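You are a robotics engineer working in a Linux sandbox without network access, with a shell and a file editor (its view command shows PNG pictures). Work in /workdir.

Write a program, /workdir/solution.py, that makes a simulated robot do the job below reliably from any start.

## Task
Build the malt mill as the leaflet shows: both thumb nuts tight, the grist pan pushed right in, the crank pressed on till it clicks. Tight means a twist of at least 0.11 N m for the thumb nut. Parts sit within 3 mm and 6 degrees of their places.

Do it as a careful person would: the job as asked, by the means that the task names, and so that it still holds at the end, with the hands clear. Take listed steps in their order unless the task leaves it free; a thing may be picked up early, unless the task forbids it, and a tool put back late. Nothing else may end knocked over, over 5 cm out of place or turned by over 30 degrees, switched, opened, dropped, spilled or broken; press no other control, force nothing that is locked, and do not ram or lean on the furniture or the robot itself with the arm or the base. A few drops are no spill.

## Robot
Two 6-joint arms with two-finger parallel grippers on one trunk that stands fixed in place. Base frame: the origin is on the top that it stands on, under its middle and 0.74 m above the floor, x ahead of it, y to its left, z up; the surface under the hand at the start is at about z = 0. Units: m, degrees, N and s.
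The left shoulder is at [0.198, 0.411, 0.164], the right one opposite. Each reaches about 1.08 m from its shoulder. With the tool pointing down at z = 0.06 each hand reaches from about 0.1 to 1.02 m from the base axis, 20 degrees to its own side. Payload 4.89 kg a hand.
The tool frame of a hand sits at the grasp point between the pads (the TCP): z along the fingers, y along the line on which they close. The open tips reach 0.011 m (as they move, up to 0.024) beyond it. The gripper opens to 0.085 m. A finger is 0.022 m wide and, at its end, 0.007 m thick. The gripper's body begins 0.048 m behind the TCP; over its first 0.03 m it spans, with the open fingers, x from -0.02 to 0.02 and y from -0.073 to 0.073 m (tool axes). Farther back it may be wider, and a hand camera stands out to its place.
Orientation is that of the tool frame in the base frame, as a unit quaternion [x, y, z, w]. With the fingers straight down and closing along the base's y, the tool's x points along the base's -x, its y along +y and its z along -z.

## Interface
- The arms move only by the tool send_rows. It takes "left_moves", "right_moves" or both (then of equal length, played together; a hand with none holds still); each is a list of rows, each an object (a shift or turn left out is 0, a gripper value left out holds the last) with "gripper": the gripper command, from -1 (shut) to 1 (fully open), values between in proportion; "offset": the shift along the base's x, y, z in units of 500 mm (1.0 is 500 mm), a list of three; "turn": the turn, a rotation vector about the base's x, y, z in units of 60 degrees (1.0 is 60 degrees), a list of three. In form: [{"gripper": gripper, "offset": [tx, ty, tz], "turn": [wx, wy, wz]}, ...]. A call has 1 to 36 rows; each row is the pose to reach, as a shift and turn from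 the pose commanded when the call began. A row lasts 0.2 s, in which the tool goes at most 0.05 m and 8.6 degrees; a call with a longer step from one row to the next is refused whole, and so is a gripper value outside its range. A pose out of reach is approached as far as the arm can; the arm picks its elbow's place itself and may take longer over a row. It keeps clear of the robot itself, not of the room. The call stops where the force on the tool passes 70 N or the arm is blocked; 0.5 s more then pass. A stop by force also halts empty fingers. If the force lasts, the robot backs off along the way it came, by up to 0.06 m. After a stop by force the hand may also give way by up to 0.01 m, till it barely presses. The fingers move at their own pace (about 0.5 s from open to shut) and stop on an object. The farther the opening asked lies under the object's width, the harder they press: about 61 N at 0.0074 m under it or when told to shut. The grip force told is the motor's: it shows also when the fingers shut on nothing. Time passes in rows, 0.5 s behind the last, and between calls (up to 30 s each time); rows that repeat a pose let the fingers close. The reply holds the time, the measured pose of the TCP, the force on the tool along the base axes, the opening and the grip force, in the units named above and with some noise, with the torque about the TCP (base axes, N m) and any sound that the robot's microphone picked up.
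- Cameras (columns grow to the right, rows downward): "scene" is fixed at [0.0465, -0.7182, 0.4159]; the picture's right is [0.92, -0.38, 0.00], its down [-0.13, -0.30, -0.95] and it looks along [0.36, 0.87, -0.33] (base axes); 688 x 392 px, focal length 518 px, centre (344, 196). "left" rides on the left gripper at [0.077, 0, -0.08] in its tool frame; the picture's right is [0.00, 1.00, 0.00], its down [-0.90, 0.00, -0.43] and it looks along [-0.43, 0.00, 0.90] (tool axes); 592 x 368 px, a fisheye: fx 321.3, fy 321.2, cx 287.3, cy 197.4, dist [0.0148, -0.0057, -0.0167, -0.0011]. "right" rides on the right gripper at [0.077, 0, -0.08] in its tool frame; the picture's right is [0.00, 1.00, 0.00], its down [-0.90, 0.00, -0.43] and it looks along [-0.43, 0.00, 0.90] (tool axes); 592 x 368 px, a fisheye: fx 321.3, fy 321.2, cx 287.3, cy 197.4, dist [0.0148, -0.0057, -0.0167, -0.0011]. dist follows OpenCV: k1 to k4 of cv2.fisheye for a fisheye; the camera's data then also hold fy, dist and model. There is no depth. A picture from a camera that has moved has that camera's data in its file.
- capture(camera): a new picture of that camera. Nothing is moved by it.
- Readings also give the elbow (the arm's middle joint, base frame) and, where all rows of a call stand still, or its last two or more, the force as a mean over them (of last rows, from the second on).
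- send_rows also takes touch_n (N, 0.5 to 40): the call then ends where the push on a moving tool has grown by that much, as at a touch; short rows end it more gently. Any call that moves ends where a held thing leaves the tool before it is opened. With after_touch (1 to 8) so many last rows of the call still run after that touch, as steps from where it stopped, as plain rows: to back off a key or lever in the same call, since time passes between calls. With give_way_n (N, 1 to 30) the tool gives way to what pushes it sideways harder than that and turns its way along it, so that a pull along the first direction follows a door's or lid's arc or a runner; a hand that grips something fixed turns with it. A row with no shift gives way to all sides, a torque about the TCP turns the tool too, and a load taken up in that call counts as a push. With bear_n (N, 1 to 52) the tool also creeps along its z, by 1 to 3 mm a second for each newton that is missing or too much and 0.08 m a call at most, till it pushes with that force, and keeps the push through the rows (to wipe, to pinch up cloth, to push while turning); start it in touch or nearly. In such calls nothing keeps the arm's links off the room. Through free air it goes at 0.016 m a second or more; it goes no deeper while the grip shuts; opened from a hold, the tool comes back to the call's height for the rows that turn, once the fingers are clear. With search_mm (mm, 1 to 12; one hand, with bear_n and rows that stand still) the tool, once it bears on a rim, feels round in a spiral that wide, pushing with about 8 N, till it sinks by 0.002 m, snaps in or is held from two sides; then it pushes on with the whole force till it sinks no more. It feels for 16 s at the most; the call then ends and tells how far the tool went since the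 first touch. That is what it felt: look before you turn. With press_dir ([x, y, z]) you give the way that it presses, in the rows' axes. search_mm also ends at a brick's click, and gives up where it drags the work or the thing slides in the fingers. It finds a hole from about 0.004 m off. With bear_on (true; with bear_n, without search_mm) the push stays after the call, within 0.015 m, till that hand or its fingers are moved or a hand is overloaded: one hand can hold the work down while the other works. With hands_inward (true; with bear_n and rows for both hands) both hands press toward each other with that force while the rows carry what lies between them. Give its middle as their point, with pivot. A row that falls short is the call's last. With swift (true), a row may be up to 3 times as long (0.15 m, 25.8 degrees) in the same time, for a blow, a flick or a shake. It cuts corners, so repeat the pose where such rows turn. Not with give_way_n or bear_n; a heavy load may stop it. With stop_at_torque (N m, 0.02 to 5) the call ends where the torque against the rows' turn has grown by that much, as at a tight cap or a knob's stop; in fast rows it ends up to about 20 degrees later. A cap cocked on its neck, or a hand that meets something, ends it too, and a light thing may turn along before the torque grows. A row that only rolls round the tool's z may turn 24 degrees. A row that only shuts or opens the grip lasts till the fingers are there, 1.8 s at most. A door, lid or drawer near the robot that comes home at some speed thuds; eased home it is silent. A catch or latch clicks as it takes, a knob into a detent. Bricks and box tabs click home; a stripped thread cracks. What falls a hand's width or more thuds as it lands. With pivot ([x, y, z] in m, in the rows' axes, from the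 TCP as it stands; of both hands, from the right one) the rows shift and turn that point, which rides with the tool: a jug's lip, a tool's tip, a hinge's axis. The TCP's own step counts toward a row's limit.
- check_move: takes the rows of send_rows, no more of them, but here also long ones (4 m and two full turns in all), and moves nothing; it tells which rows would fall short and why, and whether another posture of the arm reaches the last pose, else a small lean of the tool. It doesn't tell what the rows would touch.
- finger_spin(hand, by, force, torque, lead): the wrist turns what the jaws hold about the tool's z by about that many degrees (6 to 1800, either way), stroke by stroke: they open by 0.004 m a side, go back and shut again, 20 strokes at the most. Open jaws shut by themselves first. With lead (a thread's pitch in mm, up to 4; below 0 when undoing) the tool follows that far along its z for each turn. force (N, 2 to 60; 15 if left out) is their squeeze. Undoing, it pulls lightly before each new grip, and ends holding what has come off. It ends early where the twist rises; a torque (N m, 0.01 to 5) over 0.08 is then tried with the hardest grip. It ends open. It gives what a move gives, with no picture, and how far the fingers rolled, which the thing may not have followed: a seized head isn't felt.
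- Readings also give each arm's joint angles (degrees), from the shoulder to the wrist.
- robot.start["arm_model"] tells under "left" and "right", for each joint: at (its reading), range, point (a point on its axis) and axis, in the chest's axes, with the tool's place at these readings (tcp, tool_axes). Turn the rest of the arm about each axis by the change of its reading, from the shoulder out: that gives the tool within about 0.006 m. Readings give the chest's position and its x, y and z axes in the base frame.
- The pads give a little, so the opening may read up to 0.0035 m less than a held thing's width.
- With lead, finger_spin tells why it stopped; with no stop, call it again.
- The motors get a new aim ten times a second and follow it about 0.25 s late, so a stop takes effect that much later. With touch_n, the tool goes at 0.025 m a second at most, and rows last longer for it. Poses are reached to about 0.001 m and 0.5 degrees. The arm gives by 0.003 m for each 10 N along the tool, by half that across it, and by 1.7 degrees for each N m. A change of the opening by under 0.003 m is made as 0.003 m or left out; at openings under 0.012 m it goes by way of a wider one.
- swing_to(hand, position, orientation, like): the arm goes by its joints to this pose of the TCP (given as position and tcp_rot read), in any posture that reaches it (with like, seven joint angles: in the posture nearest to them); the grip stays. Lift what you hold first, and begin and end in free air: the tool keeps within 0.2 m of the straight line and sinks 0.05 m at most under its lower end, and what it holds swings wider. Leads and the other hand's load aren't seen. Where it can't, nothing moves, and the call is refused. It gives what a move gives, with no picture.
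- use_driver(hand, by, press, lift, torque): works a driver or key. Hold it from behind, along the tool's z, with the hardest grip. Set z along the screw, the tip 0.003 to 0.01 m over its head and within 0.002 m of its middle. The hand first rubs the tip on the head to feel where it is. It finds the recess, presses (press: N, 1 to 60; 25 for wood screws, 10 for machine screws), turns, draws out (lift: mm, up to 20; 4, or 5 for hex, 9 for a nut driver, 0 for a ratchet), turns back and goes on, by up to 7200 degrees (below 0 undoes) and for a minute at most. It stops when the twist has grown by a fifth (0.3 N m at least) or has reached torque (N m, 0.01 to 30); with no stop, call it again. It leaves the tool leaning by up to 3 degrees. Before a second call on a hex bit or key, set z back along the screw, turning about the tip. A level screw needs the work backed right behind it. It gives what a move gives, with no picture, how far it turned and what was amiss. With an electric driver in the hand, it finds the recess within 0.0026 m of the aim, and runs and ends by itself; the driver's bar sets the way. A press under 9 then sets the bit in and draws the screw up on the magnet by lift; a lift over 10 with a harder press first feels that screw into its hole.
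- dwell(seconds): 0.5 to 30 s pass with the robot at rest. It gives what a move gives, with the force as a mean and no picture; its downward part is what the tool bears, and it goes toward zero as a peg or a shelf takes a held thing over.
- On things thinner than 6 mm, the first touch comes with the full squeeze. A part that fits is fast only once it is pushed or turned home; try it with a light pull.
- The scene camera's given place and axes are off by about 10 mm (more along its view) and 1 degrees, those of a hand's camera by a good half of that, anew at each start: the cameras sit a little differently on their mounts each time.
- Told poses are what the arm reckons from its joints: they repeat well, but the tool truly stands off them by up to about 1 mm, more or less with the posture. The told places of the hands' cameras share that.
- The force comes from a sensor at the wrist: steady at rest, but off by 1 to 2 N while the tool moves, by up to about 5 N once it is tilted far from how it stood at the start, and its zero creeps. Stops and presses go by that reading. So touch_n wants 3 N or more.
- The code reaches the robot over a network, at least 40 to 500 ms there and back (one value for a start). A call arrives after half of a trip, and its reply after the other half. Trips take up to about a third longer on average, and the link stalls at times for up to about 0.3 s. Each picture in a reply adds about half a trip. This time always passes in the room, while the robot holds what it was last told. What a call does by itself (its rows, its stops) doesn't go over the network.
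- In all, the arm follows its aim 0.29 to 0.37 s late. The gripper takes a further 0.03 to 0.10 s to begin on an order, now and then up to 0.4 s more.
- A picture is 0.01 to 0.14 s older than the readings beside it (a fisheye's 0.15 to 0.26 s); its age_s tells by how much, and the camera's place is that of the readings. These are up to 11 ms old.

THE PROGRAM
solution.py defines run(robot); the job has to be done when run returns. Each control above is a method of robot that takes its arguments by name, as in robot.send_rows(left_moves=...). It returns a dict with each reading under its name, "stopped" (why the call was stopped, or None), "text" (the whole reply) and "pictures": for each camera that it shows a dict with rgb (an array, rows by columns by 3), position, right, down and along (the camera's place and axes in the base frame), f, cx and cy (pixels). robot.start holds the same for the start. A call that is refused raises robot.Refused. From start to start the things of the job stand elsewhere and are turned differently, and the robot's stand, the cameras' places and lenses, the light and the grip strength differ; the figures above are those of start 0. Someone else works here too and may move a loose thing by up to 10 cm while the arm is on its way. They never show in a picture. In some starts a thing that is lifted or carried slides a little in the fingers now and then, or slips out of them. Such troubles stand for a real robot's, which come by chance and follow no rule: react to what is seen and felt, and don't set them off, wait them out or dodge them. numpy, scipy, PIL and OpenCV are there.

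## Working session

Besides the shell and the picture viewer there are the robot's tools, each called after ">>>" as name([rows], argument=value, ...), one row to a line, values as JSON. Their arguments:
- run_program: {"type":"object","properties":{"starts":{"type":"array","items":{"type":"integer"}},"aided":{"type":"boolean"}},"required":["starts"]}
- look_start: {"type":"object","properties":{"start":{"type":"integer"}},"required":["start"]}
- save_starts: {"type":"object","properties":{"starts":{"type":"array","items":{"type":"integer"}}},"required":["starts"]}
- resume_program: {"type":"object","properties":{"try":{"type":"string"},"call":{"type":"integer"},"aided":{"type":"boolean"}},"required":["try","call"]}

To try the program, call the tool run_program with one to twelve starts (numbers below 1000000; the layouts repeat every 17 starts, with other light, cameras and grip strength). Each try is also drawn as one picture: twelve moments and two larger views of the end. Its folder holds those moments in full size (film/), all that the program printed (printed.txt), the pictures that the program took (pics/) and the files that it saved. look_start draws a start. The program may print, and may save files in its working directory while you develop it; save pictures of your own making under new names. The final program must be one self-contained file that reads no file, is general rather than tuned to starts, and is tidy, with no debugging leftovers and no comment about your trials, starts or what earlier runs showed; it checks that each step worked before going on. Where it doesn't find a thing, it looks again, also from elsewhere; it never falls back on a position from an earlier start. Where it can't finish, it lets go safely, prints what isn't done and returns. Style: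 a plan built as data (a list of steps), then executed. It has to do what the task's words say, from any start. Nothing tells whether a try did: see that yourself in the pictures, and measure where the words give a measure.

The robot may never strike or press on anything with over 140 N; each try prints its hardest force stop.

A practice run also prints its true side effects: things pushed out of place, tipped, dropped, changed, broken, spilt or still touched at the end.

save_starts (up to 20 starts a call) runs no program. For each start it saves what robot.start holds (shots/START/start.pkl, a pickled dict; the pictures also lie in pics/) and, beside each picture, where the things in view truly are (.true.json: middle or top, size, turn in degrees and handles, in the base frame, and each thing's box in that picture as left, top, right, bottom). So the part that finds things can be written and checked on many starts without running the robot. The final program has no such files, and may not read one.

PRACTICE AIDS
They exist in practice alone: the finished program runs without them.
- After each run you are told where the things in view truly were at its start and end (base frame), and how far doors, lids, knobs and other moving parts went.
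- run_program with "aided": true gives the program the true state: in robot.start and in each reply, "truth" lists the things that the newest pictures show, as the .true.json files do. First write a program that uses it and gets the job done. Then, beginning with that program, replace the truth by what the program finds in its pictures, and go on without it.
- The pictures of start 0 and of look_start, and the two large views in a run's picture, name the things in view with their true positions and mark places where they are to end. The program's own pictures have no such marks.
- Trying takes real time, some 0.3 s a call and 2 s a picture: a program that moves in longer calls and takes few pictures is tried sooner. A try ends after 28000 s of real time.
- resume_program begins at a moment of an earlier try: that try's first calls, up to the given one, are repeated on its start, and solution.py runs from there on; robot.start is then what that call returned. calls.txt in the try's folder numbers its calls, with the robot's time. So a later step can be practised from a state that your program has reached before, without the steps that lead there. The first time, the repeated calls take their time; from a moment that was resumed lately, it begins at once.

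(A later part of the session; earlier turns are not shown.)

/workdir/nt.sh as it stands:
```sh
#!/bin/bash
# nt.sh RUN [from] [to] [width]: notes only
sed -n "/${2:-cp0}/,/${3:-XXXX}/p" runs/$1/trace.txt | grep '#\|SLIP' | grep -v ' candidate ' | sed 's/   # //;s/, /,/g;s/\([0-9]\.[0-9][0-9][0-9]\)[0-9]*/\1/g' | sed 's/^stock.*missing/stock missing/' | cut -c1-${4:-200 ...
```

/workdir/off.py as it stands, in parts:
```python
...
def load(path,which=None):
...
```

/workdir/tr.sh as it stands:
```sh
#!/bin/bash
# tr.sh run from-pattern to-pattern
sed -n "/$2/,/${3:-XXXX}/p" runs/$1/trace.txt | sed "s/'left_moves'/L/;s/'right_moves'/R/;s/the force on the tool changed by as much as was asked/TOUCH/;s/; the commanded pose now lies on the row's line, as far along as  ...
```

```bash
cd /workdir && for r in 020_start0 020_start3 020_start7 020_start9 020_start14 022_start9 022_start14 022_start1 022_start2 022_start4; do echo "--- $r"; grep -A4 -B2 "twist at the wrist\|strokes': [4-9]" runs/$r/trace.txt | grep "finger_spin\|# frame\|# nut" | tail -8 | sed "s/{'hand.*lead': 1.0}//" | cut -c1-170; done 2>&1 | grep -v "rolled': 360.0, 'strokes': 3"
```

```text
--- 020_start0
339 t901.2 finger_spin  [237.9, 228.3, 156.1] F[1.1, 0.6, -0.3] gap32.0 g0.1 {'fingers rolled': 360.0, 'strokes': 4}
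340 t931.3 finger_spin  [237.7, 227.9, 155.3] F[0.9, 1.1, -0.4] gap32.0 g0.2 {'fingers rolled': 360.0, 'strokes': 4}
341 t960.4 finger_spin  [237.5, 227.7, 154.3] F[1.0, 1.1, -0.7] gap32.0 g0.0 {'fingers rolled': 360.0, 'strokes': 4}
342 t990.3 finger_spin  [237.3, 227.2, 153.8] F[1.1, 1.2, -0.4] gap32.0 g0.2 {'fingers rolled': 360.0, 'strokes': 4}
343 t1019.6 finger_spin  [237.7, 228.0, 152.8] F[0.7, 1.4, -0.1] gap32.0 g0.0 {'fingers rolled': 360.0, 'strokes': 4}
344 t1048.7 finger_spin  [237.7, 228.0, 151.9] F[0.7, 0.5, 0.2] gap31.6 g0.1 {'fingers rolled': 360.0, 'strokes': 4}
345 t1063.1 finger_spin  [237.6, 228.0, 151.7] F[0.7, 1.5, 0.0] gap31.2 g0.0 {'fingers rolled': 28.0, 'strokes': 2}
--- 020_start3
--- 020_start7
362 t1105.3 finger_spin  [168.8, -170.2, 138.2] F[-0.8, 0.6, 0.0] gap29.3 g0.1 {'fingers rolled': 315.0, 'strokes': 4}
   # frame [0.1,-0.21,-0.16,0.0,0.0,-0.08] 0.439
408 t1325.7 finger_spin  [166.9, -57.3, 139.9] F[-0.9, 0.1, -0.4] gap31.2 g0.0 {'fingers rolled': 311.0, 'strokes': 4}
   # frame [0.72,0.49,0.19,0.0,0.0,0.68] 0.453
--- 020_start9
380 t1236.2 finger_spin  [256.8, -209.3, 157.1] F[1.3, 1.5, 0.0] gap29.6 g0.1 {'head pan, tilt': [-17.6, 65.6], 'fingers rolled': 360.0, 'strokes': 4}
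381 t1263.8 finger_spin  [256.9, -210.1, 156.9] F[0.9, 0.7, 0.1] gap29.6 g0.0 {'head pan, tilt': [-17.6, 65.6], 'fingers rolled': 360.0, 'strokes': 4}
382 t1292.8 finger_spin  [257.3, -210.0, 155.7] F[1.0, 1.4, 0.5] gap29.6 g0.0 {'head pan, tilt': [-17.6, 65.6], 'fingers rolled': 360.0, 'strokes': 4}
383 t1322.5 finger_spin  [257.9, -210.5, 154.2] F[-0.1, -0.4, 0.6] gap29.6 g0.0 {'head pan, tilt': [-17.6, 65.6], 'fingers rolled': 360.0, 'strokes': 4}
384 t1351.6 finger_spin  [258.6, -211.0, 153.0] F[-0.1, 0.9, 0.8] gap29.6 g0.1 {'head pan, tilt': [-17.6, 65.6], 'fingers rolled': 360.0, 'strokes': 4}
385 t1380.8 finger_spin  [258.1, -211.0, 151.8] F[1.2, 0.9, 0.9] gap29.6 g0.1 {'head pan, tilt': [-17.6, 65.6], 'fingers rolled': 360.0, 'strokes': 4}
386 t1409.9 finger_spin  [259.9, -211.3, 150.8] F[0.8, 0.3, 0.1] gap29.6 g0.1 {'head pan, tilt': [-17.6, 65.6], 'fingers rolled': 360.0, 'strokes': 4}
387 t1422.4 finger_spin  [259.8, -211.4, 150.8] F[0.4, 0.6, 0.5] gap29.6 g0.0 {'head pan, tilt': [-17.6, 65.6], 'fingers rolled': 19.0, 'strokes': 2}
--- 020_start14
331 t986.7 finger_spin  [347.0, 207.8, 150.5] F[0.3, 0.6, -1.3] gap30.0 g0.0 {'fingers rolled': 360.0, 'strokes': 4}
332 t1016.6 finger_spin  [346.4, 207.5, 149.2] F[-0.6, 0.3, -0.5] gap28.8 g0.1 {'fingers rolled': 360.0, 'strokes': 4}
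333 t1044.7 finger_spin  [346.6, 207.6, 148.0] F[0.2, -0.2, -0.8] gap28.8 g0.1 {'fingers rolled': 360.0, 'strokes': 4}
334 t1073.8 finger_spin  [346.9, 207.6, 147.1] F[-0.1, 0.7, -0.9] gap28.8 g0.2 {'fingers rolled': 360.0, 'strokes': 4}
335 t1103.8 finger_spin  [346.3, 207.8, 146.4] F[0.3, 0.4, -1.2] gap29.1 g0.0 {'fingers rolled': 360.0, 'strokes': 4}
336 t1131.9 finger_spin  [346.0, 207.6, 145.8] F[0.0, 0.6, -1.2] gap29.1 g0.0 {'fingers rolled': 360.0, 'strokes': 4}
337 t1145.7 finger_spin  [346.5, 208.0, 145.5] F[0.0, 0.4, -0.9] gap28.8 g0.1 {'fingers rolled': 38.0, 'strokes': 2}
--- 022_start9
328 t1039.0 finger_spin  [274.6, -100.6, 150.9] F[-0.5, -0.3, -0.7] gap29.6 g0.0 {'fingers rolled': 285.0, 'strokes': 4}
   # nut 0.676 the twist at the wrist rose to the torque asked for
   # frame [1.66,-1.72,0.13,0.0,0.0,-1.39] 0.089
--- 022_start14
380 t1109.2 finger_spin  [347.1, 207.7, 150.9] F[-0.1, 0.0, -0.9] gap29.1 g0.1 {'fingers rolled': 360.0, 'strokes': 4}
381 t1139.2 finger_spin  [347.2, 208.1, 149.3] F[0.0, -0.1, -1.2] gap29.1 g0.1 {'fingers rolled': 360.0, 'strokes': 4}
382 t1168.8 finger_spin  [347.4, 208.0, 148.0] F[-0.4, 0.5, -1.4] gap29.1 g0.1 {'fingers rolled': 360.0, 'strokes': 4}
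383 t1197.9 finger_spin  [347.1, 207.9, 146.7] F[-0.3, 0.4, -1.2] gap28.8 g0.1 {'fingers rolled': 360.0, 'strokes': 4}
384 t1228.2 finger_spin  [346.5, 207.7, 145.4] F[-0.1, 0.1, -0.7] gap28.8 g0.0 {'fingers rolled': 360.0, 'strokes': 4}
385 t1255.2 finger_spin  [347.0, 207.7, 145.2] F[-0.2, -0.4, -1.1] gap29.1 g0.0 {'fingers rolled': 311.0, 'strokes': 4}
   # nut -0.411 the twist at the wrist rose to the torque asked for
   # frame [3.49,4.44,0.03,0.0,0.0,-4.65] 0.138
--- 022_start1
309 t894.5 finger_spin  [382.5, -32.4, 155.7] F[0.0, 1.1, 0.4] gap30.8 g0.1 {'fingers rolled': 360.0, 'strokes': 4}
310 t924.0 finger_spin  [381.9, -32.1, 154.3] F[-0.1, 0.3, -0.1] gap30.8 g0.1 {'fingers rolled': 360.0, 'strokes': 4}
311 t948.0 finger_spin  [382.2, -32.2, 154.0] F[0.2, 0.9, 0.6] gap29.9 g0.0 {'fingers rolled': 190.0, 'strokes': 4}
   # nut 3.511 the twist at the wrist rose to the torque asked for
   # frame [-0.29,-0.08,-0.14,0.0,0.0,0.26] 0.462
368 t1233.7 finger_spin  [315.6, -129.7, 152.6] F[0.8, -0.6, -0.9] gap30.8 g0.4 {'fingers rolled': 163.0, 'strokes': 3}
   # nut 0.906 the twist at the wrist rose to the torque asked for
   # frame [0.33,-0.05,0.51,0.0,0.0,-0.86] 0.577
--- 022_start2
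306 t845.1 finger_spin  [549.5, 110.4, 152.9] F[0.8, -0.5, -0.8] gap30.4 g0.0 {'fingers rolled': 319.0, 'strokes': 4}
   # nut 1.736 the twist at the wrist rose to the torque asked for
   # frame [-0.02,-0.08,-0.38,0.0,0.0,-0.07] 0.102
--- 022_start4
319 t968.0 finger_spin  [352.2, 61.8, 145.1] F[0.1, -0.1, 0.4] gap30.1 g0.1 {'fingers rolled': 68.0, 'strokes': 3}
   # nut 2.319 the twist at the wrist rose to the torque asked for
   # frame [-0.03,0.0,-0.04,0.0,0.0,0.4] 0.52
352 t1205.2 finger_spin  [357.3, -54.9, 145.9] F[0.4, -0.1, 0.2] gap32.5 g0.0 {'fingers rolled': 62.0, 'strokes': 3}
   # nut 0.304 the twist at the wrist rose to the torque asked for
   # frame [0.28,0.1,-0.23,0.0,0.0,-0.33] 0.499
```

```bash
cd /workdir && ./nt.sh 022_start14 "== right thumb nut" XXXX 150 | head -70
```

```text
== right thumb nut cp14 call 356 real 920
inspected thumb nut [147.52,-45.14,-0.61,0.0,0.0,-178.52] moved [0.001,178.522] [0.555,0.556] 0.995
transfer thumb nut left right thumb nut 0.911 tilt 0.0 0.0
seen [-0.34,0.22,0.0,0.0,0.0,0.0] 0.574 0.995
held [0.93,0.11,-0.34,0.12,0.19,-0.2] 0.475 gap 19.6 19.973
load [-0.26,-0.03,0.11,-0.0,0.31,0.0] 0.458 0.462 
frame [0.1,-0.53,-0.76,0.0,0.0,0.07] 0.507
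load [-0.25,-0.07,-0.01,0.02,0.56,0.0] 0.443 0.443 
frame [-0.18,0.09,0.32,0.0,0.0,-0.11] 0.486
off [0.23,0.47,6.09]
off [0.23,0.47,6.09]
off [1.17,-0.95,-0.41]
nut -0.411 the twist at the wrist rose to the torque asked for
frame [3.49,4.44,0.03,0.0,0.0,-4.65] 0.138
SETBACK the frame seems to have been moved
== right thumb nut cp15 call 387 real 1160
frame [0.18,0.41,2.66,0.0,0.0,0.1] 0.493
SETBACK no thumb nut is in sight
== right thumb nut cp16 call 393 real 1182
stock missing {'thumb nut': 1}
seated thumb nut 2 [-0.25,-0.18,-0.29,0.14,-0.04,0.0] [-0.27,-0.04,-0.41,0.94,0.08,2.12] [0.638,0.651]
inspected thumb nut [346.58,206.86,116.03,0.14,-0.04,81.66] moved [0.0,4.428] [0.516] 0.989
transfer thumb nut left right thumb nut 2.18 tilt 0.15 0.0
seen [0.69,0.49,0.0,0.0,0.0,0.0] 0.481 0.990
held [-0.77,0.04,-0.42,-0.09,-0.17,0.17] 0.411 gap 19.3 19.973
load [-1.47,-0.21,1.66,0.3,7.91,-0.18] 0.115 0.227 SLID
frame [10.62,-6.15,0.01,0.0,0.0,6.79] 0.153
SETBACK the frame seems to have been moved
== right thumb nut cp17 call 415 real 1231
SLIP
frame [0.21,-0.07,3.16,0.0,0.0,-0.0] 0.474
SETBACK no thumb nut is in sight
== right thumb nut cp18 call 425 real 1269
stock missing {'thumb nut': 1}
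seated thumb nut 2 [-0.29,0.06,-0.24,0.03,-0.08,0.0] [-0.38,0.33,-0.45,1.13,0.03,-0.73] [0.623,0.636]
inspected thumb nut [406.25,197.73,116.57,0.03,-0.08,75.56] moved [0.001,1.857] [0.381] 0.990
transfer thumb nut right right thumb nut 2.342 tilt 0.079 0.0
seen [-0.3,0.28,0.0,0.0,0.0,0.0] 0.49 0.984
held [0.02,-0.24,-0.23,0.05,-0.04,0.15] 0.415 gap 19.9 19.973
load [1.93,0.19,6.94,0.14,-13.67,0.01] 0.076 0.393 SLID
frame [7.45,14.82,-0.92,0.0,0.0,6.38] 0.097
SETBACK the frame seems to have been moved
== right thumb nut cp19 call 449 real 1335
SETBACK the frame seems to have been moved
== right thumb nut cp20 call 452 real 1356
SETBACK the right arm met something
== right thumb nut cp21 call 456 real 1382
SLIP
SETBACK no thumb nut is in sight
== right thumb nut cp22 call 457 real 1399
stock missing {}
inspected thumb nut [304.69,-304.48,9.29,90.0,0.0,-147.82] moved [0.006,4.168] [0.003,0.003] 0.035
SETBACK the thumb nut isn't where it was seen
== right thumb nut cp23 call 467 real 1425
stock missing {'thumb nut': 1}
seated thumb nut 2 [-0.02,0.0,-0.0,0.0,-0.0,-0.0] [2.6,-2.89,-3.16,5.86,-3.99,-10.77] [0.013,0.031]
stock missing {'thumb nut': 1}
seated thumb nut 2 [-0.02,0.07,-0.03,-0.03,-0.01,0.0] [3.6,-3.17,4.15,-11.11,-5.33,8.47] [0.017,0.038]
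stock missing {'thumb nut': 1}
seated thumb nut 2 [-0.0,0.01,0.0,-0.0,0.0,-0.0] [-1.95,-7.17,11.52,-3.13,-11.91,-2.72] [0.01,0.071]
SETBACK no thumb nut is in sight
== right thumb nut cp24 call 578 real 1734
stock missing {'thumb nut': 1}
seated thumb nut 2 [0.01,-0.01,-0.0,0.0,0.0,0.0] [-4.6,-3.68,10.96,9.11,0.59,-7.39] [0.006,0.052]
stock missing {}
inspected thumb nut [636.38,-392.26,9.29,-90.0,-0.0,60.5] moved [0.006,180.0] [0.004,0.004] 0.003
SETBACK the thumb nut isn't where it was seen
== right thumb nut cp25 call 630 real 1867
stock missing {}
inspected thumb nut [336.35,-1.01,9.29,90.0,-0.0,126.58] moved [0.008,10.725] [0.003,0.003] 0.021
```

```bash
cd /workdir && ./nt.sh 022_start5 "== front left bearing" "cp12 " 170
```

```text
== front left bearing cp4 call 131 real 304
inspected bearing [81.49,46.23,-8.7,0.0,0.0,152.32] moved [0.001,0.374] [0.542,0.542] 1.0
transfer bearing right front left bearing 3.928 tilt 15.0 15.0
seen [-0.0,0.03,0.0,0.0,0.0,-0.16] 0.547 0.999
held [-0.66,0.33,-0.16,0.26,0.3,-0.08] 0.0 gap 15.6 15.29
SLIP
SETBACK a part slipped out of the fingers
== front left bearing cp5 call 144 real 328
stock missing {}
inspected bearing [151.5,370.28,-8.7,0.0,0.0,-34.24] moved [0.0,176.485] [0.432,0.432] 0.996
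transfer bearing right None 10.088 tilt 30.0 30.0
SETBACK the bearing seems to have been moved
== front left bearing cp6 call 156 real 367
inspected bearing [96.22,341.91,-1.06,-11.48,90.0,0.0] moved [0.034,177.61] [0.211,0.211,0.08,0.159,0.16,0.119,0.069,0.344,0.344,0.034,0.204,0.202,0.088,0.083,0.073,0.083
inspected bearing [151.36,370.36,-8.7,0.0,0.0,-34.99] moved [0.0,0.748] [0.404,0.404] 0.995
transfer bearing right None 13.376 tilt 30.0 30.0
seen [0.36,0.28,0.0,0.0,0.0,0.15] 0.39 0.763
held [-0.11,-0.17,-0.05,-0.2,0.34,0.4] 0.32 gap 19.2 19.262
SLIP
SETBACK a part slipped out of the fingers
== front left bearing cp7 call 175 real 409
stock missing {}
inspected bearing [96.32,342.11,-1.06,-11.35,90.0,0.0] moved [0.0,0.127] [0.386,0.351,0.074,0.077,0.108,0.143,0.137,0.109,0.058,0.059,0.375,0.375,0.218,0.218,0.058,0.063,
inspected keeper bar [197.71,378.84,-8.7,0.0,0.0,-5.04] moved [0.0,0.229] [0.46,0.46] 0.837
transfer keeper bar right None 5.48 tilt 30.0 30.0
seen [-0.13,0.74,0.0,0.0,0.0,0.25] 0.658 0.981
held [-0.25,-0.01,-0.55,-0.16,-0.18,-0.24] 0.524 gap 54.0 53.615
load [-0.19,0.01,0.27,0.0,-0.09,-0.01] 0.668 0.62 
== front left bearing cp8 call 206 real 489
inspected bearing [96.24,342.04,-1.06,-11.38,90.0,0.0] moved [0.0,0.034] [0.381,0.292,0.105,0.105,0.139,0.105,0.071,0.369,0.369,0.196,0.16,0.063,0.09,0.089,0.053,0.081] 0
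inspected bearing [241.99,306.96,-1.06,-46.28,-90.0,0.0] moved [0.0,180.0] [0.489,0.489,0.149,0.149,0.176,0.175,0.149,0.148,0.062,0.222,0.246,0.224,0.247,0.475,0.474,0.29
transfer bearing left None 13.451 tilt 15.0 15.0
seen [-0.0,0.65,0.76,-0.25,0.0,-0.0] 0.504 0.999
held [0.12,0.24,0.14,0.28,0.47,-0.19] 0.295 gap 19.2 19.262
load [0.24,0.12,-1.83,-0.01,1.76,0.05] 0.371 0.508 
== front left bearing cp9 call 232 real 555
inspected bearing [96.26,342.26,-1.06,-11.22,90.0,0.0] moved [0.0,0.167] [0.434,0.405,0.12,0.068,0.066,0.117,0.118,0.117,0.139,0.137,0.119,0.42,0.421,0.166,0.192,0.208,0.
SETBACK no grasp fits the bearing
== front left bearing cp10 call 238 real 572
inspected bearing [96.07,342.35,-1.06,-11.18,90.0,0.0] moved [0.0,0.034] [0.5,0.498,0.142,0.077,0.16,0.152,0.144,0.145,0.145,0.193,0.144,0.144,0.485,0.485,0.23,0.23,0.189
SETBACK no grasp fits the bearing
== front left bearing cp11 call 242 real 580
inspected bearing [96.1,342.28,-1.06,-11.23,90.0,0.0] moved [0.0,0.044] [0.547,0.546,0.106,0.11,0.082,0.18,0.176,0.125,0.165,0.165,0.213,0.142,0.531,0.53,0.217,0.217,0.25
SETBACK no grasp fits the bearing
== front left bearing cp12 call 246 real 589
== front left bearing cp13 call 250 real 597
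inspected bearing [96.21,342.34,-1.06,-11.19,90.0,0.0] moved [0.0,0.103] [0.531,0.528,0.134,0.15,0.079,0.161,0.161,0.156,0.172,0.208,0.167,0.124,0.514,0.515,0.208,0.182,0
SETBACK no grasp fits the bearing
== front left bearing cp14 call 254 real 607
inspected bearing [95.97,342.55,-1.06,-11.08,90.0,0.0] moved [0.0,0.11] [0.524,0.524,0.153,0.072,0.169,0.169,0.172,0.169,0.16,0.161,0.206,0.084,0.088,0.508,0.508,0.328,0.
SETBACK no grasp fits the bearing
== front left bearing cp15 call 258 real 615
inspected bearing [96.29,342.38,-1.06,-11.18,90.0,0.0] moved [0.0,0.1] [0.526,0.525,0.073,0.124,0.161,0.164,0.167,0.139,0.216,0.149,0.15,0.511,0.51,0.228,0.216,0.205,0.20
SETBACK no grasp fits the bearing
== front left bearing cp16 call 262 real 624
inspected bearing [96.05,342.33,-1.06,-11.23,90.0,0.0] moved [0.0,0.056] [0.529,0.516,0.123,0.082,0.155,0.17,0.171,0.15,0.191,0.189,0.117,0.512,0.514,0.205,0.209,0.153] 0
SETBACK no grasp fits the bearing
== front left bearing cp17 call 266 real 633
inspected bearing [96.16,342.31,-1.06,-11.1,90.0,0.0] moved [0.0,0.13] [0.497,0.495,0.135,0.161,0.074,0.168,0.169,0.169,0.075,0.164,0.162,0.144,0.482,0.482,0.178,0.22,0.1
SETBACK no grasp fits the bearing
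== front left bearing cp18 call 270 real 642
inspected bearing [96.13,342.42,-1.06,-11.33,90.0,0.0] moved [0.0,0.224] [0.466,0.462,0.137,0.076,0.14,0.183,0.182,0.179,0.193,0.208,0.169,0.453,0.453,0.168,0.171,0.159,0
SETBACK no grasp fits the bearing
== front left bearing cp19 call 274 real 650
inspected bearing [96.2,342.49,-1.06,-10.95,90.0,0.0] moved [0.0,0.381] [0.441,0.434,0.163,0.153,0.157,0.161,0.162,0.162,0.167,0.184,0.148,0.426,0.426,0.162,0.15,0.163,0.
SETBACK no grasp fits the bearing
== standing clear cp20 call 278 real 660
```

```bash
cd /workdir && ./tr.sh 022_start1 "== grist pan right in" XXXX 170 | head -90
```

```text
   # == grist pan right in cp17 call 456 real 1337
457 t1455.6  {R: 11} [243.8,-34.9,172.3] F[0.3,0.2,-0.8] gap20.4 g0.0
458 capture right [149]
459 t1461.7  {R: 23} [248.6,-18.1,173.2] F[0.2,-0.6,0.0] gap20.4 g0.3
460 capture right [150]
   # inspected pan [302.32,-46.38,14.97,0.24,0.01,-126.63] moved [0.001,0.453] [0.488] 0.9860000014305115
   # transfer pan left grist pan right in 3.954 tilt 30.238 30.0
461 t1468.3  {R: 24} [387.8,-654.4,366.8] F[0.3,-0.1,-0.2] gap20.4 g0.0
462 t1476.3  {L: 35} [412.9,141.0,160.1] F[-1.4,1.6,0.2] gap30.8 g0.1
463 t1478.7  {L: 8} [220.0,15.9,137.7] F[-2.1,1.7,1.1] gap30.8 g0.0
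464 capture left [151]
465 t1481.7  {L: 4,touch_n: 9} [219.1,14.9,100.7] F[-0.7,0.4,1.4] gap30.8 g0.1
466 capture left [152]
   # seen [-0.39,-0.6,0.0,0.0,-0.0,-0.14] 0.373 0.9710000157356262
467 t1485.3  {L: 9,touch_n: 7} [239.5,1.2,58.3] F[-1.4,1.3,1.7] gap30.8 g0.2
468 t1486.6  {L: 1} [239.5,1.4,58.2] F[-1.4,1.4,1.6] gap16.0 g92.7
469 capture left [153]
   # held [0.41,-0.8,-0.58,0.06,0.21,-0.05] 0.437 gap 16.0 15.301
470 capture left [154]
   # load [-0.04,0.0,-0.04,0.01,0.04,0.02] 0.503 0.507 
   # frame [0.2,0.43,-0.68,0.0,0.0,-0.16] 0.377
471 t1488.7  {L: 1} [241.6,-0.9,60.3] F[-1.4,1.1,-0.3] gap16.0 g93.0
472 t1494.5  {L: 26,touch_n: 4} [286.9,-33.0,60.7] F[-2.2,1.5,-0.3] gap16.0 g92.9 {row 25 (left): "TOUCH"}
   # off [-0.54,-3.41,2.76]
473 t1495.9  {L: 4,touch_n: 8} [286.7,-33.2,61.1] F[-1.8,2.5,0.0] gap16.0 g92.5 {row 3 (left): "TOUCH"}
   # off [-0.26,-3.45,3.16]
474 t1498.3  {L: 8} [241.4,-0.8,61.1] F[-1.3,0.2,0.2] gap16.0 g93.0
475 t1499.7  {L: 1} [241.4,-0.7,61.1] F[-1.1,0.3,1.0] gap20.7 g0.1
476 t1501.7  {L: 6} [227.9,9.4,91.9] F[-1.7,0.9,0.1] gap20.7 g0.3
   # SETBACK the pan doesnt go in
   # == grist pan right in cp18 call 476 real 1374
477 t1505.1  {L: 12} [244.4,-35.7,175.1] F[-1.2,1.5,0.7] gap20.7 g0.1
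478 capture left [155]
479 t1508.8  {R: 11} [126.0,-817.7,366.7] F[0.7,-0.9,-0.4] gap20.4 g0.1
480 t1513.5  {L: 19} [209.6,-89.4,145.9] F[-1.5,1.8,1.7] gap20.7 g0.0
481 capture left [156]
   # inspected pan [304.64,-48.65,17.3,-0.05,0.1,-126.53] moved [0.002,0.289] [0.272] 0.9829999804496765
   # transfer pan right grist pan right in 3.968 tilt 29.948 30.0
482 t1520.5  {L: 25} [494.1,465.1,323.8] F[0.6,1.4,0.7] gap20.4 g0.0
483 t1523.5  {L: 11} [388.3,654.5,366.7] F[1.2,0.4,0.6] gap20.4 g0.0
484 t1531.3  {R: 34} [221.3,12.2,138.2] F[-0.4,-0.3,0.3] gap31.6 g0.1
485 capture right [157]
486 t1534.2  {R: 4,touch_n: 9} [222.0,12.2,103.6] F[-0.3,-0.7,0.5] gap31.6 g0.1
487 capture right [158]
   # seen [-1.3,-3.96,-0.01,-0.0,-0.0,0.66] 0.386 0.972000002861023
488 t1537.5  {R: 9,touch_n: 7} [239.0,0.5,61.0] F[-0.6,-0.3,0.6] gap31.6 g0.2
489 t1538.9  {R: 1} [239.0,0.6,60.8] F[-0.2,-0.2,0.3] gap16.0 g93.1
490 capture right [159]
   # held [0.18,-0.54,-0.09,0.11,-0.14,0.14] 0.307 gap 16.0 15.301
491 capture right [160]
   # load [-0.02,0.01,-0.0,-0.02,0.0,-0.0] 0.56 0.559 
   # frame [-0.18,-0.82,0.78,0.0,0.0,-0.08] 0.472
492 t1541.0  {R: 1} [241.0,0.1,60.9] F[-0.5,-0.2,0.2] gap16.0 g92.6
493 t1546.6  {R: 26,touch_n: 4} [284.5,-31.5,60.8] F[-1.3,0.1,0.2] gap16.0 g92.5 {row 24 (right): "TOUCH"}
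   # off [-0.28,-5.19,2.5]
494 t1548.1  {R: 5,touch_n: 8} [284.6,-32.9,61.9] F[-1.2,0.0,-0.5] gap16.0 g92.8 {row 4 (right): "TOUCH"}
   # off [0.79,-4.29,3.6]
495 t1550.6  {R: 8} [241.3,1.2,61.0] F[-0.2,-0.4,-0.4] gap16.0 g92.6
496 t1551.9  {R: 1} [241.3,0.9,61.1] F[-0.3,-0.6,-0.1] gap20.4 g0.0
497 t1554.0  {R: 6} [226.7,11.3,91.7] F[-0.5,-0.2,-0.1] gap20.7 g0.1
   # SETBACK the pan doesnt go in
   # == grist pan right in cp19 call 497 real 1417
498 t1557.5  {R: 12} [245.1,-33.5,176.0] F[0.2,0.0,-0.3] gap20.7 g0.1
499 capture right [161]
500 t1563.5  {R: 23} [248.4,-17.8,175.0] F[0.0,-0.5,0.1] gap20.7 g0.0
501 capture right [162]
   # inspected pan [305.53,-47.93,18.02,0.25,-0.01,-127.12] moved [0.003,0.467] [0.321] 0.984000027179718
   # transfer pan left grist pan right in 8.945 tilt 37.75 37.5
502 t1570.0  {R: 24} [387.6,-654.8,367.1] F[0.3,-0.5,-0.2] gap20.4 g0.1
503 t1575.9  {L: 25} [216.9,19.2,137.3] F[-1.9,1.3,0.7] gap31.6 g0.1
504 capture left [163]
505 t1578.9  {L: 4,touch_n: 9} [217.2,19.3,98.8] F[-1.9,1.0,1.2] gap31.6 g0.0
506 capture left [164]
   # seen [-0.74,-5.64,0.02,0.0,0.0,0.81] 0.252 0.9559999704360962
507 t1582.3  {L: 9,touch_n: 7} [236.8,3.6,59.2] F[-2.1,1.4,1.6] gap31.6 g0.6
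508 t1583.5  {L: 1} [236.7,3.7,59.2] F[-2.1,0.9,1.6] gap16.0 g92.3
509 capture left [165]
   # held [0.26,-0.14,0.69,0.27,-0.08,0.33] 0.044 gap 16.0 15.301
510 capture left [166]
   # load [-1.44,-0.13,4.02,-0.41,0.65,-0.03] 0.058 0.473 SLID
   # frame [-0.08,0.42,-0.97,0.0,0.0,0.08] 0.483
511 t1585.6  {L: 1} [235.6,4.3,60.3] F[-2.6,1.0,0.6] gap16.0 g92.7
512 t1591.2  {L: 26,touch_n: 4} [279.8,-27.9,59.4] F[-2.0,1.5,-0.1] gap16.0 g92.9 {row 24 (left): "TOUCH"}
   # off [0.15,-5.31,1.89]
513 t1592.7  {L: 5,touch_n: 8} [279.8,-28.7,60.6] F[-3.0,1.6,0.3] gap16.0 g92.9 {row 3 (left): "TOUCH"}
   # off [0.79,-4.84,3.09]
514 t1595.1  {L: 8} [236.3,4.9,60.8] F[-2.0,0.5,0.8] gap16.0 g92.9
515 t1596.4  {L: 1} [236.4,4.9,60.8] F[-1.7,0.4,0.9] gap20.4 g0.2
516 t1598.5  {L: 6} [219.3,17.7,87.7] F[-2.0,1.8,1.1] gap20.4 g0.2
   # SETBACK the pan doesnt go in
```

```bash
cd /workdir && for f in runs/*/trace.txt; do grep -n -B4 -A1 "^SLIP" $f | grep -v "#" | sed "s/'left_moves'/L/;s/'right_moves'/R/;s/'//g;s/, /,/g" | cut -c1-150 | sed "s|^|$(basename $(dirname $f)) |" | grep -v "capture\|SLIP" ; done | cut -c1-150 | tail -70
```

```text
014_start3 1083-424 t1053.7  {R: 1} [291.9,275.3,33.7] F[-0.5,-0.7,0.4] gap56.5 g40.0 {stops so far: 1,the hardest at 70 N}
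014_start3 1086-426 t1055.7  {R: 5} [291.9,275.2,63.4] F[-0.7,-1.4,-0.5] gap56.5 g39.7 {stops so far: 1,the hardest at 70 N}
014_start3 1088-427 t1057.3  {R: 31} [270.5,286.7,114.5] F[-0.8,-0.4,0.2] gap0.0 g32.1 {taken: ,stopped in row 3 (left hand): "the force on the tool c
014_start3 --
014_start3 1219-442 t1097.2  {R: 1} [260.8,300.2,21.1] F[-0.2,-1.7,0.8] gap56.5 g39.6 {stops so far: 1,the hardest at 70 N}
014_start3 1222-444 t1099.2  {R: 5} [261.0,300.3,51.4] F[-0.9,-0.1,-0.4] gap56.5 g39.1 {stops so far: 1,the hardest at 70 N}
014_start3 1224-445 t1105.8  {R: 27} [178.0,196.0,159.1] F[0.0,0.0,1.5] gap0.0 g30.2 {taken: ,stopped in row 3 (left hand): "the force on the tool cha
014_start3 --
014_start3 1522-559 t1684.0  {R: 1} [249.3,-291.5,27.1] F[-2.3,-2.6,0.4] gap6.1 g38.5 {stops so far: 1,the hardest at 70 N}
014_start3 1525-561 t1686.1  {R: 5} [249.1,-291.6,57.1] F[-2.0,-2.1,-1.0] gap6.1 g39.3 {stops so far: 1,the hardest at 70 N}
014_start3 1527-562 t1688.0  {R: 11} [254.9,-209.4,120.7] F[-2.0,-1.6,0.8] gap0.0 g32.0 {taken: ,stopped in row 3 (left hand): "the force on the tool 
014_start3 --
014_start3 1730-635 t1860.2  {R: 1} [273.3,227.2,52.6] F[-0.1,-0.6,-1.2] gap3.2 g35.5 {stops so far: 1,the hardest at 70 N}
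014_start3 1733-637 t1862.2  {R: 5} [273.6,226.7,82.4] F[0.3,-0.5,-4.7] gap3.2 g35.2 {stops so far: 1,the hardest at 70 N}
014_start3 1735-638 t1866.1  {R: 36} [192.4,89.1,248.3] F[-0.2,-0.6,-0.9] gap0.0 g32.1 {taken: ,stopped in row 3 (left hand): "the force on the tool c
020_start5 653-119 t345.1  {R: 9,touch_n: 7} [202.6,246.2,29.6] F[0.2,0.1,-0.2] gap31.2 g0.0
020_start5 654-120 t346.4  {R: 1} [202.6,246.1,29.7] F[0.3,-0.2,0.1] gap15.6 g81.9
020_start5 658-122 t348.7  {R: 5,touch_n: 25} [202.3,245.6,55.9] F[-0.1,0.8,0.1] gap0.0 g59.2 {the right tool went since the first touch: [-0.0014,-0.
022_start14 1337-416 t1327.0  {L: 13} [437.7,194.3,178.5] F[-0.6,-0.5,-1.0] gap0.0 g32.6 {the right tool went since the first touch: [0.0,0.0006,-0.00
022_start14 --
022_start14 1537-455 t1425.4  {R: 7,touch_n: 9} [110.9,193.9,152.0] F[4.3,1.3,-10.1] gap18.8 g41.6 {stopped in row 2 (right hand): "the force on the t
022_start14 1538-456 t1426.3  {R: 1} [109.8,192.9,151.8] F[4.2,0.5,-9.5] gap18.8 g41.4
022_start14 1542-457 t1431.1  {R: 24} [269.6,-128.7,160.1] F[-0.8,-0.1,0.4] gap0.0 g33.6 {the right tool went since the first touch: [0.0,0.0006,-0.00
022_start2 823-412 t1092.0  {R: 1} [378.3,383.2,29.4] F[0.4,-0.8,-0.1] gap21.3 g64.4
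022_start2 826-414 t1094.2  {R: 5,touch_n: 25} [378.1,383.4,59.7] F[0.4,-0.7,-1.4] gap21.3 g65.4
022_start2 828-415 t1096.2  {R: 22} [399.0,364.9,149.7] F[0.3,-0.6,-1.2] gap0.0 g52.5 {the right tool went since the first touch: [-0.0007,0.0005,-0.0
022_start4 537-253 t643.3  {R: 1} [187.7,34.0,28.8] F[-0.2,0.2,1.0] gap15.5 g74.4
022_start4 540-255 t646.1  {R: 5,touch_n: 25} [187.3,33.8,58.9] F[0.3,0.1,-0.4] gap15.5 g74.9
022_start4 542-256 t649.0  {R: 20} [240.7,16.0,155.0] F[-0.2,0.3,0.1] gap0.0 g59.9 {the right tool went since the first touch: [-0.0003,0.0005,-0.0079
022_start5 345-141 t381.8  {R: 1} [84.4,51.2,33.8] F[-0.5,0.1,0.3] gap15.6 g81.8
022_start5 348-143 t384.4  {R: 5,touch_n: 25} [84.2,51.2,63.6] F[-1.1,-0.6,-1.4] gap15.6 g81.5
022_start5 350-144 t389.3  {R: 32} [148.2,81.4,354.3] F[-0.6,-0.5,0.2] gap0.0 g59.3 {the right tool went since the first touch: [0.0013,0.0006,-0.0077
022_start5 --
022_start5 685-173 t472.4  {R: 12,touch_n: 25} [187.0,320.1,57.9] F[-0.7,-0.8,-2.1] gap19.2 g81.9
022_start5 686-174 t478.8  {R: 27} [283.1,293.0,128.8] F[-0.8,0.4,-0.2] gap19.2 g81.6
022_start5 688-175 t480.3  {R: 4} [296.0,294.1,143.2] F[-0.7,1.6,1.0] gap0.0 g65.5 {the right tool went since the first touch: [0.0013,0.0006,-0.0077]
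```

```bash
cd /workdir && ./nt.sh 022_start2 "== left thumb nut" "cp2[4-9] " 130 | tail -72; ./tr.sh 022_start1 "== right thumb nut" "cp13 " 170 | head -24; ./tr.sh 022_start4 "== grist pan into" "cp17 " 170 | grep -B9 -A3 "SETBACK"
```

```text
SETBACK the frame seems to have been moved
== left thumb nut cp11 call 308 real 766
frame [-0.01,0.44,2.28,0.0,0.0,0.04] 0.386
inspected thumb nut [199.4,-100.84,-0.54,0.0,0.0,0.67] moved [0.0,0.666] [0.557,0.556] 0.995
transfer thumb nut left left thumb nut 0.87 tilt 0.0 0.0
seen [-0.37,0.02,0.0,0.0,0.0,0.0] 0.574 0.995
held [-0.33,-0.09,-0.24,-0.26,-0.06,-0.25] 0.37 gap 20.4 20.854
load [-0.8,0.04,0.64,0.03,0.78,-0.02] 0.398 0.429 
frame [0.53,0.25,0.09,0.0,0.0,0.13] 0.484
load [-0.07,0.12,-0.47,-0.05,1.36,0.04] 0.412 0.45 
frame [-0.17,-0.01,0.1,0.0,0.0,0.01] 0.478
SETBACK the left arm met something
== left thumb nut cp12 call 334 real 826
load [-0.07,0.04,0.11,-0.01,-0.07,-0.0] 0.53 0.53 
inspected thumb nut [378.67,383.77,-0.54,0.0,0.0,-164.13] moved [0.001,179.125] [0.502,0.502] 0.996
transfer thumb nut right left thumb nut 0.83 tilt 0.0 0.0
seen [0.0,0.1,0.0,0.0,0.0,0.0] 0.589 0.996
held [-0.47,-0.05,-0.01,-0.14,-0.19,-0.14] 0.413 gap 21.3 20.854
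load [-0.45,0.03,0.29,-0.01,0.58,0.0] 0.43 0.45 
frame [-0.22,0.53,0.57,0.0,0.0,-0.11] 0.453
load [-0.23,0.13,-0.16,0.1,1.39,-0.11] 0.416 0.43 
frame [-0.22,-0.43,0.0,0.0,0.0,-0.05] 0.498
SETBACK the right arm met something
== left thumb nut cp13 call 363 real 879
load [-0.21,0.02,0.12,-0.01,0.21,0.0] 0.494 0.498 
inspected thumb nut [377.93,383.68,-0.54,0.0,0.0,42.79] moved [0.0,2.205] [0.647,0.646] 0.995
transfer thumb nut left left thumb nut 1.537 tilt 0.0 0.0
seen [-0.36,0.02,0.0,0.0,0.0,0.0] 0.578 0.998
held [-0.27,0.04,-0.41,-0.37,-0.17,-0.12] 0.414 gap 20.4 20.854
load [-0.35,0.01,0.24,-0.01,0.38,0.0] 0.439 0.451 
frame [0.14,-0.61,-0.68,0.0,0.0,0.2] 0.436
load [-0.09,0.0,-0.37,0.01,1.26,-0.0] 0.417 0.445 
frame [0.28,0.25,-0.07,0.0,0.0,-0.07] 0.53
SETBACK the left arm met something
== left thumb nut cp14 call 391 real 928
load [-0.37,-0.02,0.47,0.0,-0.05,0.0] 0.534 0.548 
inspected thumb nut [378.32,384.06,-0.54,0.0,0.0,-165.51] moved [0.0,179.485] [0.481,0.481] 0.996
transfer thumb nut right left thumb nut 1.601 tilt 0.0 0.0
seen [-0.4,-0.51,0.0,0.0,0.0,0.0] 0.619 0.996
held [0.73,0.15,-0.17,0.59,-0.16,-0.01] 0.417 gap 21.3 20.854
SLIP
SETBACK a part slipped out of the fingers
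== left thumb nut cp15 call 415 real 969
stock missing {'thumb nut': 1}
seated thumb nut 2 [-0.23,0.1,-0.0,0.0,-0.06,-0.0] [-0.19,0.1,0.01,-0.06,-0.31,-0.61] [0.635,0.634]
inspected thumb nut [549.91,110.55,121.05,0.0,-0.06,164.5] moved [0.0,0.841] [0.501] 0.996
transfer thumb nut right left thumb nut 3.574 tilt 0.059 0.0
seen [0.02,0.1,-0.0,0.0,0.0,0.0] 0.551 0.995
held [-0.52,-0.05,0.28,0.0,0.01,-0.02] 0.418 gap 20.7 20.854
load [2.89,-0.1,5.0,0.24,-16.56,-0.04] 0.11 0.36 SLID
frame [-11.61,3.4,0.29,0.0,0.0,-6.58] 0.173
SETBACK the frame seems to have been moved
== left thumb nut cp16 call 438 real 1019
SETBACK the frame seems to have been moved
== left thumb nut cp17 call 440 real 1033
SETBACK the hopper seems to have been moved
== left thumb nut cp18 call 442 real 1048
SETBACK the crank seems to have been moved
== left thumb nut cp19 call 445 real 1074
SETBACK the right arm met something
== left thumb nut cp20 call 449 real 1086
SETBACK the right arm met something
== left thumb nut cp21 call 453 real 1103
SETBACK the right arm met something
== left thumb nut cp22 call 457 real 1119
SETBACK the right arm met something
== left thumb nut cp23 call 461 real 1135
SETBACK the right arm met something
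== left thumb nut cp24 call 465 real 1149
== left thumb nut cp25 call 470 real 1173
SETBACK the right arm met something
== standing clear cp26 call 475 real 1203
   # == right thumb nut cp11 call 313 real 858
314 t954.3  {L: 13} [86.3,-172.8,136.6] F[0.1,1.0,0.6] gap29.9 g0.0
315 capture left [107]
316 t959.6  {L: 19} [18.0,-217.3,137.4] F[0.6,1.7,0.0] gap29.9 g0.0
317 capture left [108]
   # inspected thumb nut [39.02,-174.6,-3.09,0.0,0.0,1.33] moved [0.0,1.331] [0.551,0.551] 0.9959999918937683
   # transfer thumb nut right right thumb nut 2.873 tilt 0.0 0.0
318 t969.0  {L: 36} [464.6,418.2,301.5] F[1.1,0.4,0.7] gap29.9 g0.0
319 t974.1  {L: 21} [388.4,654.5,367.0] F[0.6,0.0,-0.1] gap29.9 g0.2
320 t979.4  {R: 22} [282.6,-229.0,212.0] F[0.3,-0.1,-0.3] gap37.2 g0.0
321 t982.5  {R: 11} [40.0,-175.1,137.5] F[0.5,0.2,-0.4] gap37.2 g0.0
322 capture right [109]
323 t986.1  {R: 5,touch_n: 9} [38.6,-174.6,80.7] F[0.5,-0.2,-0.3] gap37.2 g0.1
324 capture right [110]
   # seen [-0.19,0.02,0.0,0.0,0.0,0.0] 0.528 0.9980000257492065
325 t989.5  {R: 9,touch_n: 7} [39.2,-174.7,32.9] F[0.0,-0.2,0.0] gap37.2 g0.0
326 t990.8  {R: 1} [39.2,-174.8,32.9] F[0.2,0.0,0.0] gap0.0 g67.4
327 t992.0  {R: 1} [39.2,-174.8,32.8] F[0.3,0.0,0.0] gap36.7 g0.0
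328 t994.1  {R: 6} [39.0,-175.0,83.0] F[0.4,0.2,-0.2] gap36.7 g0.1
   # SETBACK the fingers didnt close on the thumb nut as they should
   # == right thumb nut cp12 call 328 real 885
329 t996.1  {R: 5} [39.1,-174.0,136.1] F[0.2,0.0,-0.7] gap36.7 g0.7
330 capture right [111]
331 t1000.4  {R: 14} [38.7,-174.3,136.8] F[0.4,0.2,-0.5] gap36.7 g0.1
420 t1408.4  {L: 29} [497.0,427.4,130.2] F[-0.1,2.6,1.3] gap30.7 g0.0
421 capture left [140]
422 t1412.9  {L: 5,touch_n: 9} [497.1,428.1,57.6] F[-0.6,2.0,1.8] gap30.7 g0.1
423 capture left [141]
   # seen [-0.39,-0.23,0.0,0.0,0.0,0.24] 0.354 0.968999981880188
424 t1416.7  {L: 10,touch_n: 7} [462.6,429.8,22.9] F[-0.3,2.2,1.2] gap30.7 g0.0
425 t1418.0  {L: 1} [462.6,429.8,22.9] F[-0.4,2.2,1.2] gap0.0 g59.6
426 t1419.4  {L: 1} [462.6,429.8,22.9] F[0.0,2.2,1.6] gap30.7 g0.0
427 t1421.5  {L: 6} [497.2,427.0,58.3] F[-1.0,1.9,1.1] gap30.7 g0.1
   # SETBACK the fingers didnt close on the pan as they should
   # == grist pan into the frames mouth cp16 call 427 real 1244
428 t1425.7  {L: 15} [389.4,430.3,156.1] F[1.3,-0.3,0.1] gap30.7 g0.1
429 capture left [142]
```

```bash
cd /workdir && cat > tru.py <<'EOF'
import sys,pickle,numpy as np
# tru.py RUN name from to : truth of a thing in the pictures
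D=pickle.load(open(f'/workdir/runs/{sys.argv[1]}/log.pkl','rb'))
last=None
for i in range(int(sys.argv[3]),min(len(D['log']),int(sys.argv[4])+1)):
    T=[(np.round(np.array(t['centre'])*1e3,1).tolist(),t.get('yaw')) for t in D['log'][i]['truth'] or [] if sys.argv[2] in t['name']]
    if T!=last and T: print(i,T);last=T
EOF
python3 tru.py 022_start1 nut 109 120; python3 tru.py 022_start4 pan 140 144; python3 - <<'EOF'
import pickle
D=pickle.load(open('/workdir/runs/022_start4/log.pkl','rb'))
for t in D['log'][-1]['truth']: print(t)
EOF
```

```text
109 [([383.0, -32.0, 130.0], -72.0), ([39.0, -174.0, 5.0], -99.0)]
111 [([383.0, -32.0, 130.0], -72.0), ([17.0, -104.0, 5.0], -98.0)]
140 [([368.0, 436.0, 11.0], -94.0)]
{'name': 'mill frame', 'centre': [0.355, 0.003, 0.055], 'size': [0.158, 0.148, 0.131], 'yaw': -88.0, 'tilt': 0, 'foot_top_z': [-0.01, 0.121]}
{'name': 'bronze bearing', 'centre': [0.337, 0.061, 0.087], 'size': [0.016, 0.02, 0.034], 'yaw': 92.0, 'tilt': 0, 'foot_top_z': [0.07, 0.104]}
{'name': 'bronze bearing', 'centre': [0.367, 0.062, 0.087], 'size': [0.016, 0.02, 0.034], 'yaw': 93.0, 'tilt': 0, 'foot_top_z': [0.07, 0.104]}
{'name': 'bronze bearing', 'centre': [0.372, -0.055, 0.087], 'size': [0.016, 0.02, 0.034], 'yaw': -88.0, 'tilt': 0, 'foot_top_z': [0.07, 0.104]}
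{'name': 'drive roller', 'centre': [0.34, -0.009, 0.087], 'size': [0.03, 0.03, 0.163], 'yaw': -178.0, 'tilt': 90, 'foot_top_z': [0.069, 0.104]}
{'name': 'idle roller', 'centre': [0.37, 0.003, 0.087], 'size': [0.03, 0.03, 0.137], 'yaw': 2.0, 'tilt': 90, 'foot_top_z': [0.069, 0.104]}
{'name': 'keeper bar', 'centre': [0.357, -0.055, 0.103], 'size': [0.016, 0.055, 0.021], 'yaw': 93.0, 'tilt': 0, 'foot_top_z': [0.093, 0.114]}
{'name': 'keeper bar', 'centre': [0.352, 0.062, 0.103], 'size': [0.016, 0.055, 0.021], 'yaw': -88.0, 'tilt': 0, 'foot_top_z': [0.093, 0.114]}
{'name': 'malt hopper', 'centre': [0.354, 0.004, 0.126], 'size': [0.091, 0.131, 0.104], 'yaw': -88.0, 'tilt': 0, 'foot_top_z': [0.074, 0.178]}
{'name': 'grist pan', 'centre': [0.344, 0.003, 0.029], 'size': [0.089, 0.132, 0.042], 'yaw': -87.0, 'tilt': 0, 'foot_top_z': [0.008, 0.049]}
{'name': 'thumb nut', 'centre': [0.352, 0.062, 0.122], 'size': [0.022, 0.022, 0.017], 'yaw': -54.0, 'tilt': 0, 'foot_top_z': [0.114, 0.131]}
{'name': 'thumb nut', 'centre': [0.357, -0.055, 0.122], 'size': [0.022, 0.022, 0.017], 'yaw': -36.0, 'tilt': 0, 'foot_top_z': [0.114, 0.131]}
{'name': 'mill crank', 'centre': [0.344, -0.114, 0.053], 'size': [0.089, 0.022, 0.074], 'yaw': -179.0, 'tilt': 90, 'foot_top_z': [0.009, 0.098]}
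{'name': 'roller cradle', 'centre': [0.449, -0.233, -0.004], 'size': [0.079, 0.109, 0.011], 'yaw': -91.0, 'tilt': 0, 'foot_top_z': [-0.01, 0.002]}
```

```bash
cd /workdir && for r in 020_start0 020_start3 020_start7 022_start1 022_start4; do echo "-- $r"; ./tr.sh $r "== grist pan right in" XXXX 150 | grep "# off\|# seated\|TOUCH" | tail -5; done
cat > verdict.py <<'EOF'
# verdict.py RUN... : last truth of each part in the mill's frame, against its seat
import sys,pickle,numpy as np,glob,re
SEATS={'bronze bearing':[(sx*57.4,sy*15.1,95.7) for sx in(1,-1) for sy in(1,-1)],'idle roller':[(0,15.1,94.5)],'drive roller':[(13,-15.1,94.5)],
'keeper bar':[(57.4,0,111.4),(-57.4,0,111.4)],'thumb nut':[(57.4,0,129.6),(-57.4,0,129.6)],'mill crank':[(114.8,-15.1,61.6)],'malt hopper':[(0,0,133.2)],'grist pan':[(0,-10.2,38.2)]}
for run in sorted(sum([glob.glob(f'/workdir/runs/{a}*') for a in sys.argv[1:]],[])):
    try: D=pickle.load(open(run+'/log.pkl','rb'))
    except Exception as e: print(run,e);continue
    res={}
    for e in D['log']:
        T=e['truth'] or [];F=[t for t in T if t['name']=='mill frame']
        if not F: continue
        F=F[0];s=F['size'][0]/.1553;a=np.radians(F['yaw']);R=np.array([[np.cos(a),-np.sin(a),0],[np.sin(a),np.cos(a),0],[0,0,1]]);o=np.r_[F['centre'][:2],F['foot_top_z'][0]]
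        for t in T:
            if t['name'] in SEATS:
                p=(np.array(t['centre'])-o)@R*1e3;S=np.array(SEATS[t['name']])*s;k=np.linalg.norm(S-p,axis=1).argmin()
                if np.linalg.norm(S[k]-p)<(14 if 'bear' in t['name'] else 70): res[t['name'],k]=((p-S[k]).round(1),round((t['yaw']-F['yaw']+45)%90-45) if 'nut' not in t['name'] else 0,t['tilt'])
    bad=[f"{n.split()[-1]}{k}{v[0].tolist()}y{v[1]}t{v[2]}" for (n,k),v in res.items() if np.linalg.norm(v[0])>2.2 or abs(v[1])>3 or 2<v[2]%90<88 or 'pan' in n or 'crank' in n]
    print(run.split('/')[-1],len(res),'of 13',*bad)
EOF
python3 verdict.py 020 022
```

```text
-- 020_start0
477 t1499.4  {R: 26,touch_n: 4} [274.9,141.1,63.0] F[0.8,-2.0,-1.4] gap15.6 g61.0 {row 25 (right): "TOUCH"}
   # off [0.11,-2.31,3.53]
478 t1500.6  {R: 3,touch_n: 3} [274.9,141.0,61.0] F[1.6,0.2,-1.4] gap15.6 g61.3 {row 3 (right): "TOUCH"}
   # seated pan 1 [0.14,-0.32,0.04,-0.02,0.03,0.16] [1.98,-0.33,-0.44,-0.25,-1.34,-1.62] [0.276,0.327]
-- 020_start3
582 t1742.0  {R: 26,touch_n: 4} [118.1,-94.3,61.3] F[-0.8,-0.2,-2.2] gap15.8 g39.4 {row 26 (right): "TOUCH"}
   # off [-0.26,-1.28,2.82]
583 t1743.4  {R: 3,touch_n: 3} [118.2,-94.4,58.3] F[0.6,0.2,-1.3] gap15.8 g39.5 {row 3 (right): "TOUCH"}
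   # seated pan 1 [-0.27,-0.19,-0.06,0.08,-0.04,-0.2] [0.88,-0.87,-0.55,-0.46,-0.24,-1.93] [0.305,0.413]
-- 020_start7
541 t1635.8  {L: 25,touch_n: 4} [240.4,-115.1,55.5] F[1.1,-0.8,-1.2] gap15.2 g44.0 {row 25 (left): "TOUCH"}
   # off [-0.14,0.31,3.89]
542 t1637.3  {L: 3,touch_n: 3} [240.5,-114.7,52.4] F[0.4,-0.5,-1.2] gap15.2 g43.6 {row 3 (left): "TOUCH"}
   # seated pan 1 [0.07,0.23,0.09,-0.22,0.01,0.09] [0.22,-3.58,3.59,0.41,-0.08,0.2] [0.252,0.42]
   # seated pan 3 [0.13,-0.84,0.25,-0.22,-0.09,0.04] [0.93,-1.74,-0.09,-0.79,-0.23,-0.51] [0.259,0.309]
-- 022_start1
   # seated pan 2 [0.47,0.29,0.22,-0.03,-0.04,-0.56] [0.72,4.14,0.69,0.45,0.31,-1.16] [0.224,0.465]
549 t1693.5  {R: 26,touch_n: 4} [285.3,-33.9,59.2] F[-1.5,-0.4,-0.5] gap16.0 g92.7 {row 26 (right): "TOUCH"}
   # off [0.01,0.43,2.87]
550 t1695.2  {R: 3,touch_n: 3} [285.1,-33.9,55.5] F[-0.7,-0.6,0.7] gap16.0 g92.2 {row 3 (right): "TOUCH"}
   # seated pan 1 [0.09,0.03,0.03,-0.04,0.1,0.05] [-0.33,0.17,-1.72,-1.82,0.29,0.26] [0.385,0.403]
-- 022_start4
533 t1723.5  {R: 26,touch_n: 4} [277.0,-0.8,56.7] F[-0.1,0.6,0.3] gap15.5 g74.9 {row 26 (right): "TOUCH"}
   # off [0.18,-0.69,3.24]
534 t1724.8  {R: 3,touch_n: 3} [277.0,-0.7,56.5] F[0.6,0.7,1.1] gap15.5 g74.9 {row 3 (right): "TOUCH"}
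   # seated pan 1 [0.04,-0.08,-0.01,0.22,0.11,0.12] [0.68,-0.34,-2.7,-2.45,-0.47,-0.12] [0.319,0.394]
020_start0 13 of 13 crank0[1.1, -0.2, 0.5]y10t90 hopper0[2.2, -0.6, 0.1]y0t0 pan0[-0.6, -1.2, -0.1]y0t0
020_start14 10 of 13
020_start3 13 of 13 crank0[-0.9, -1.9, 0.1]y-5t90 pan0[-2.6, -0.3, -0.6]y-1t0
020_start5 3 of 13
020_start7 13 of 13 crank0[-0.4, -1.3, 0.5]y-2t90 pan0[0.7, -0.2, -0.9]y-1t0
020_start9 10 of 13
022_start1 13 of 13 crank0[-0.3, 0.5, -0.1]y-4t90 pan0[1.0, -1.2, -0.1]y0t0
022_start14 10 of 13
022_start2 9 of 13 bar1[-0.3, 0.0, -0.9]y4t0
022_start4 13 of 13 crank0[-0.3, 0.3, 0.3]y-1t90 pan0[-0.4, -0.6, 0.1]y1t0
022_start5 2 of 13
022_start9 9 of 13
```

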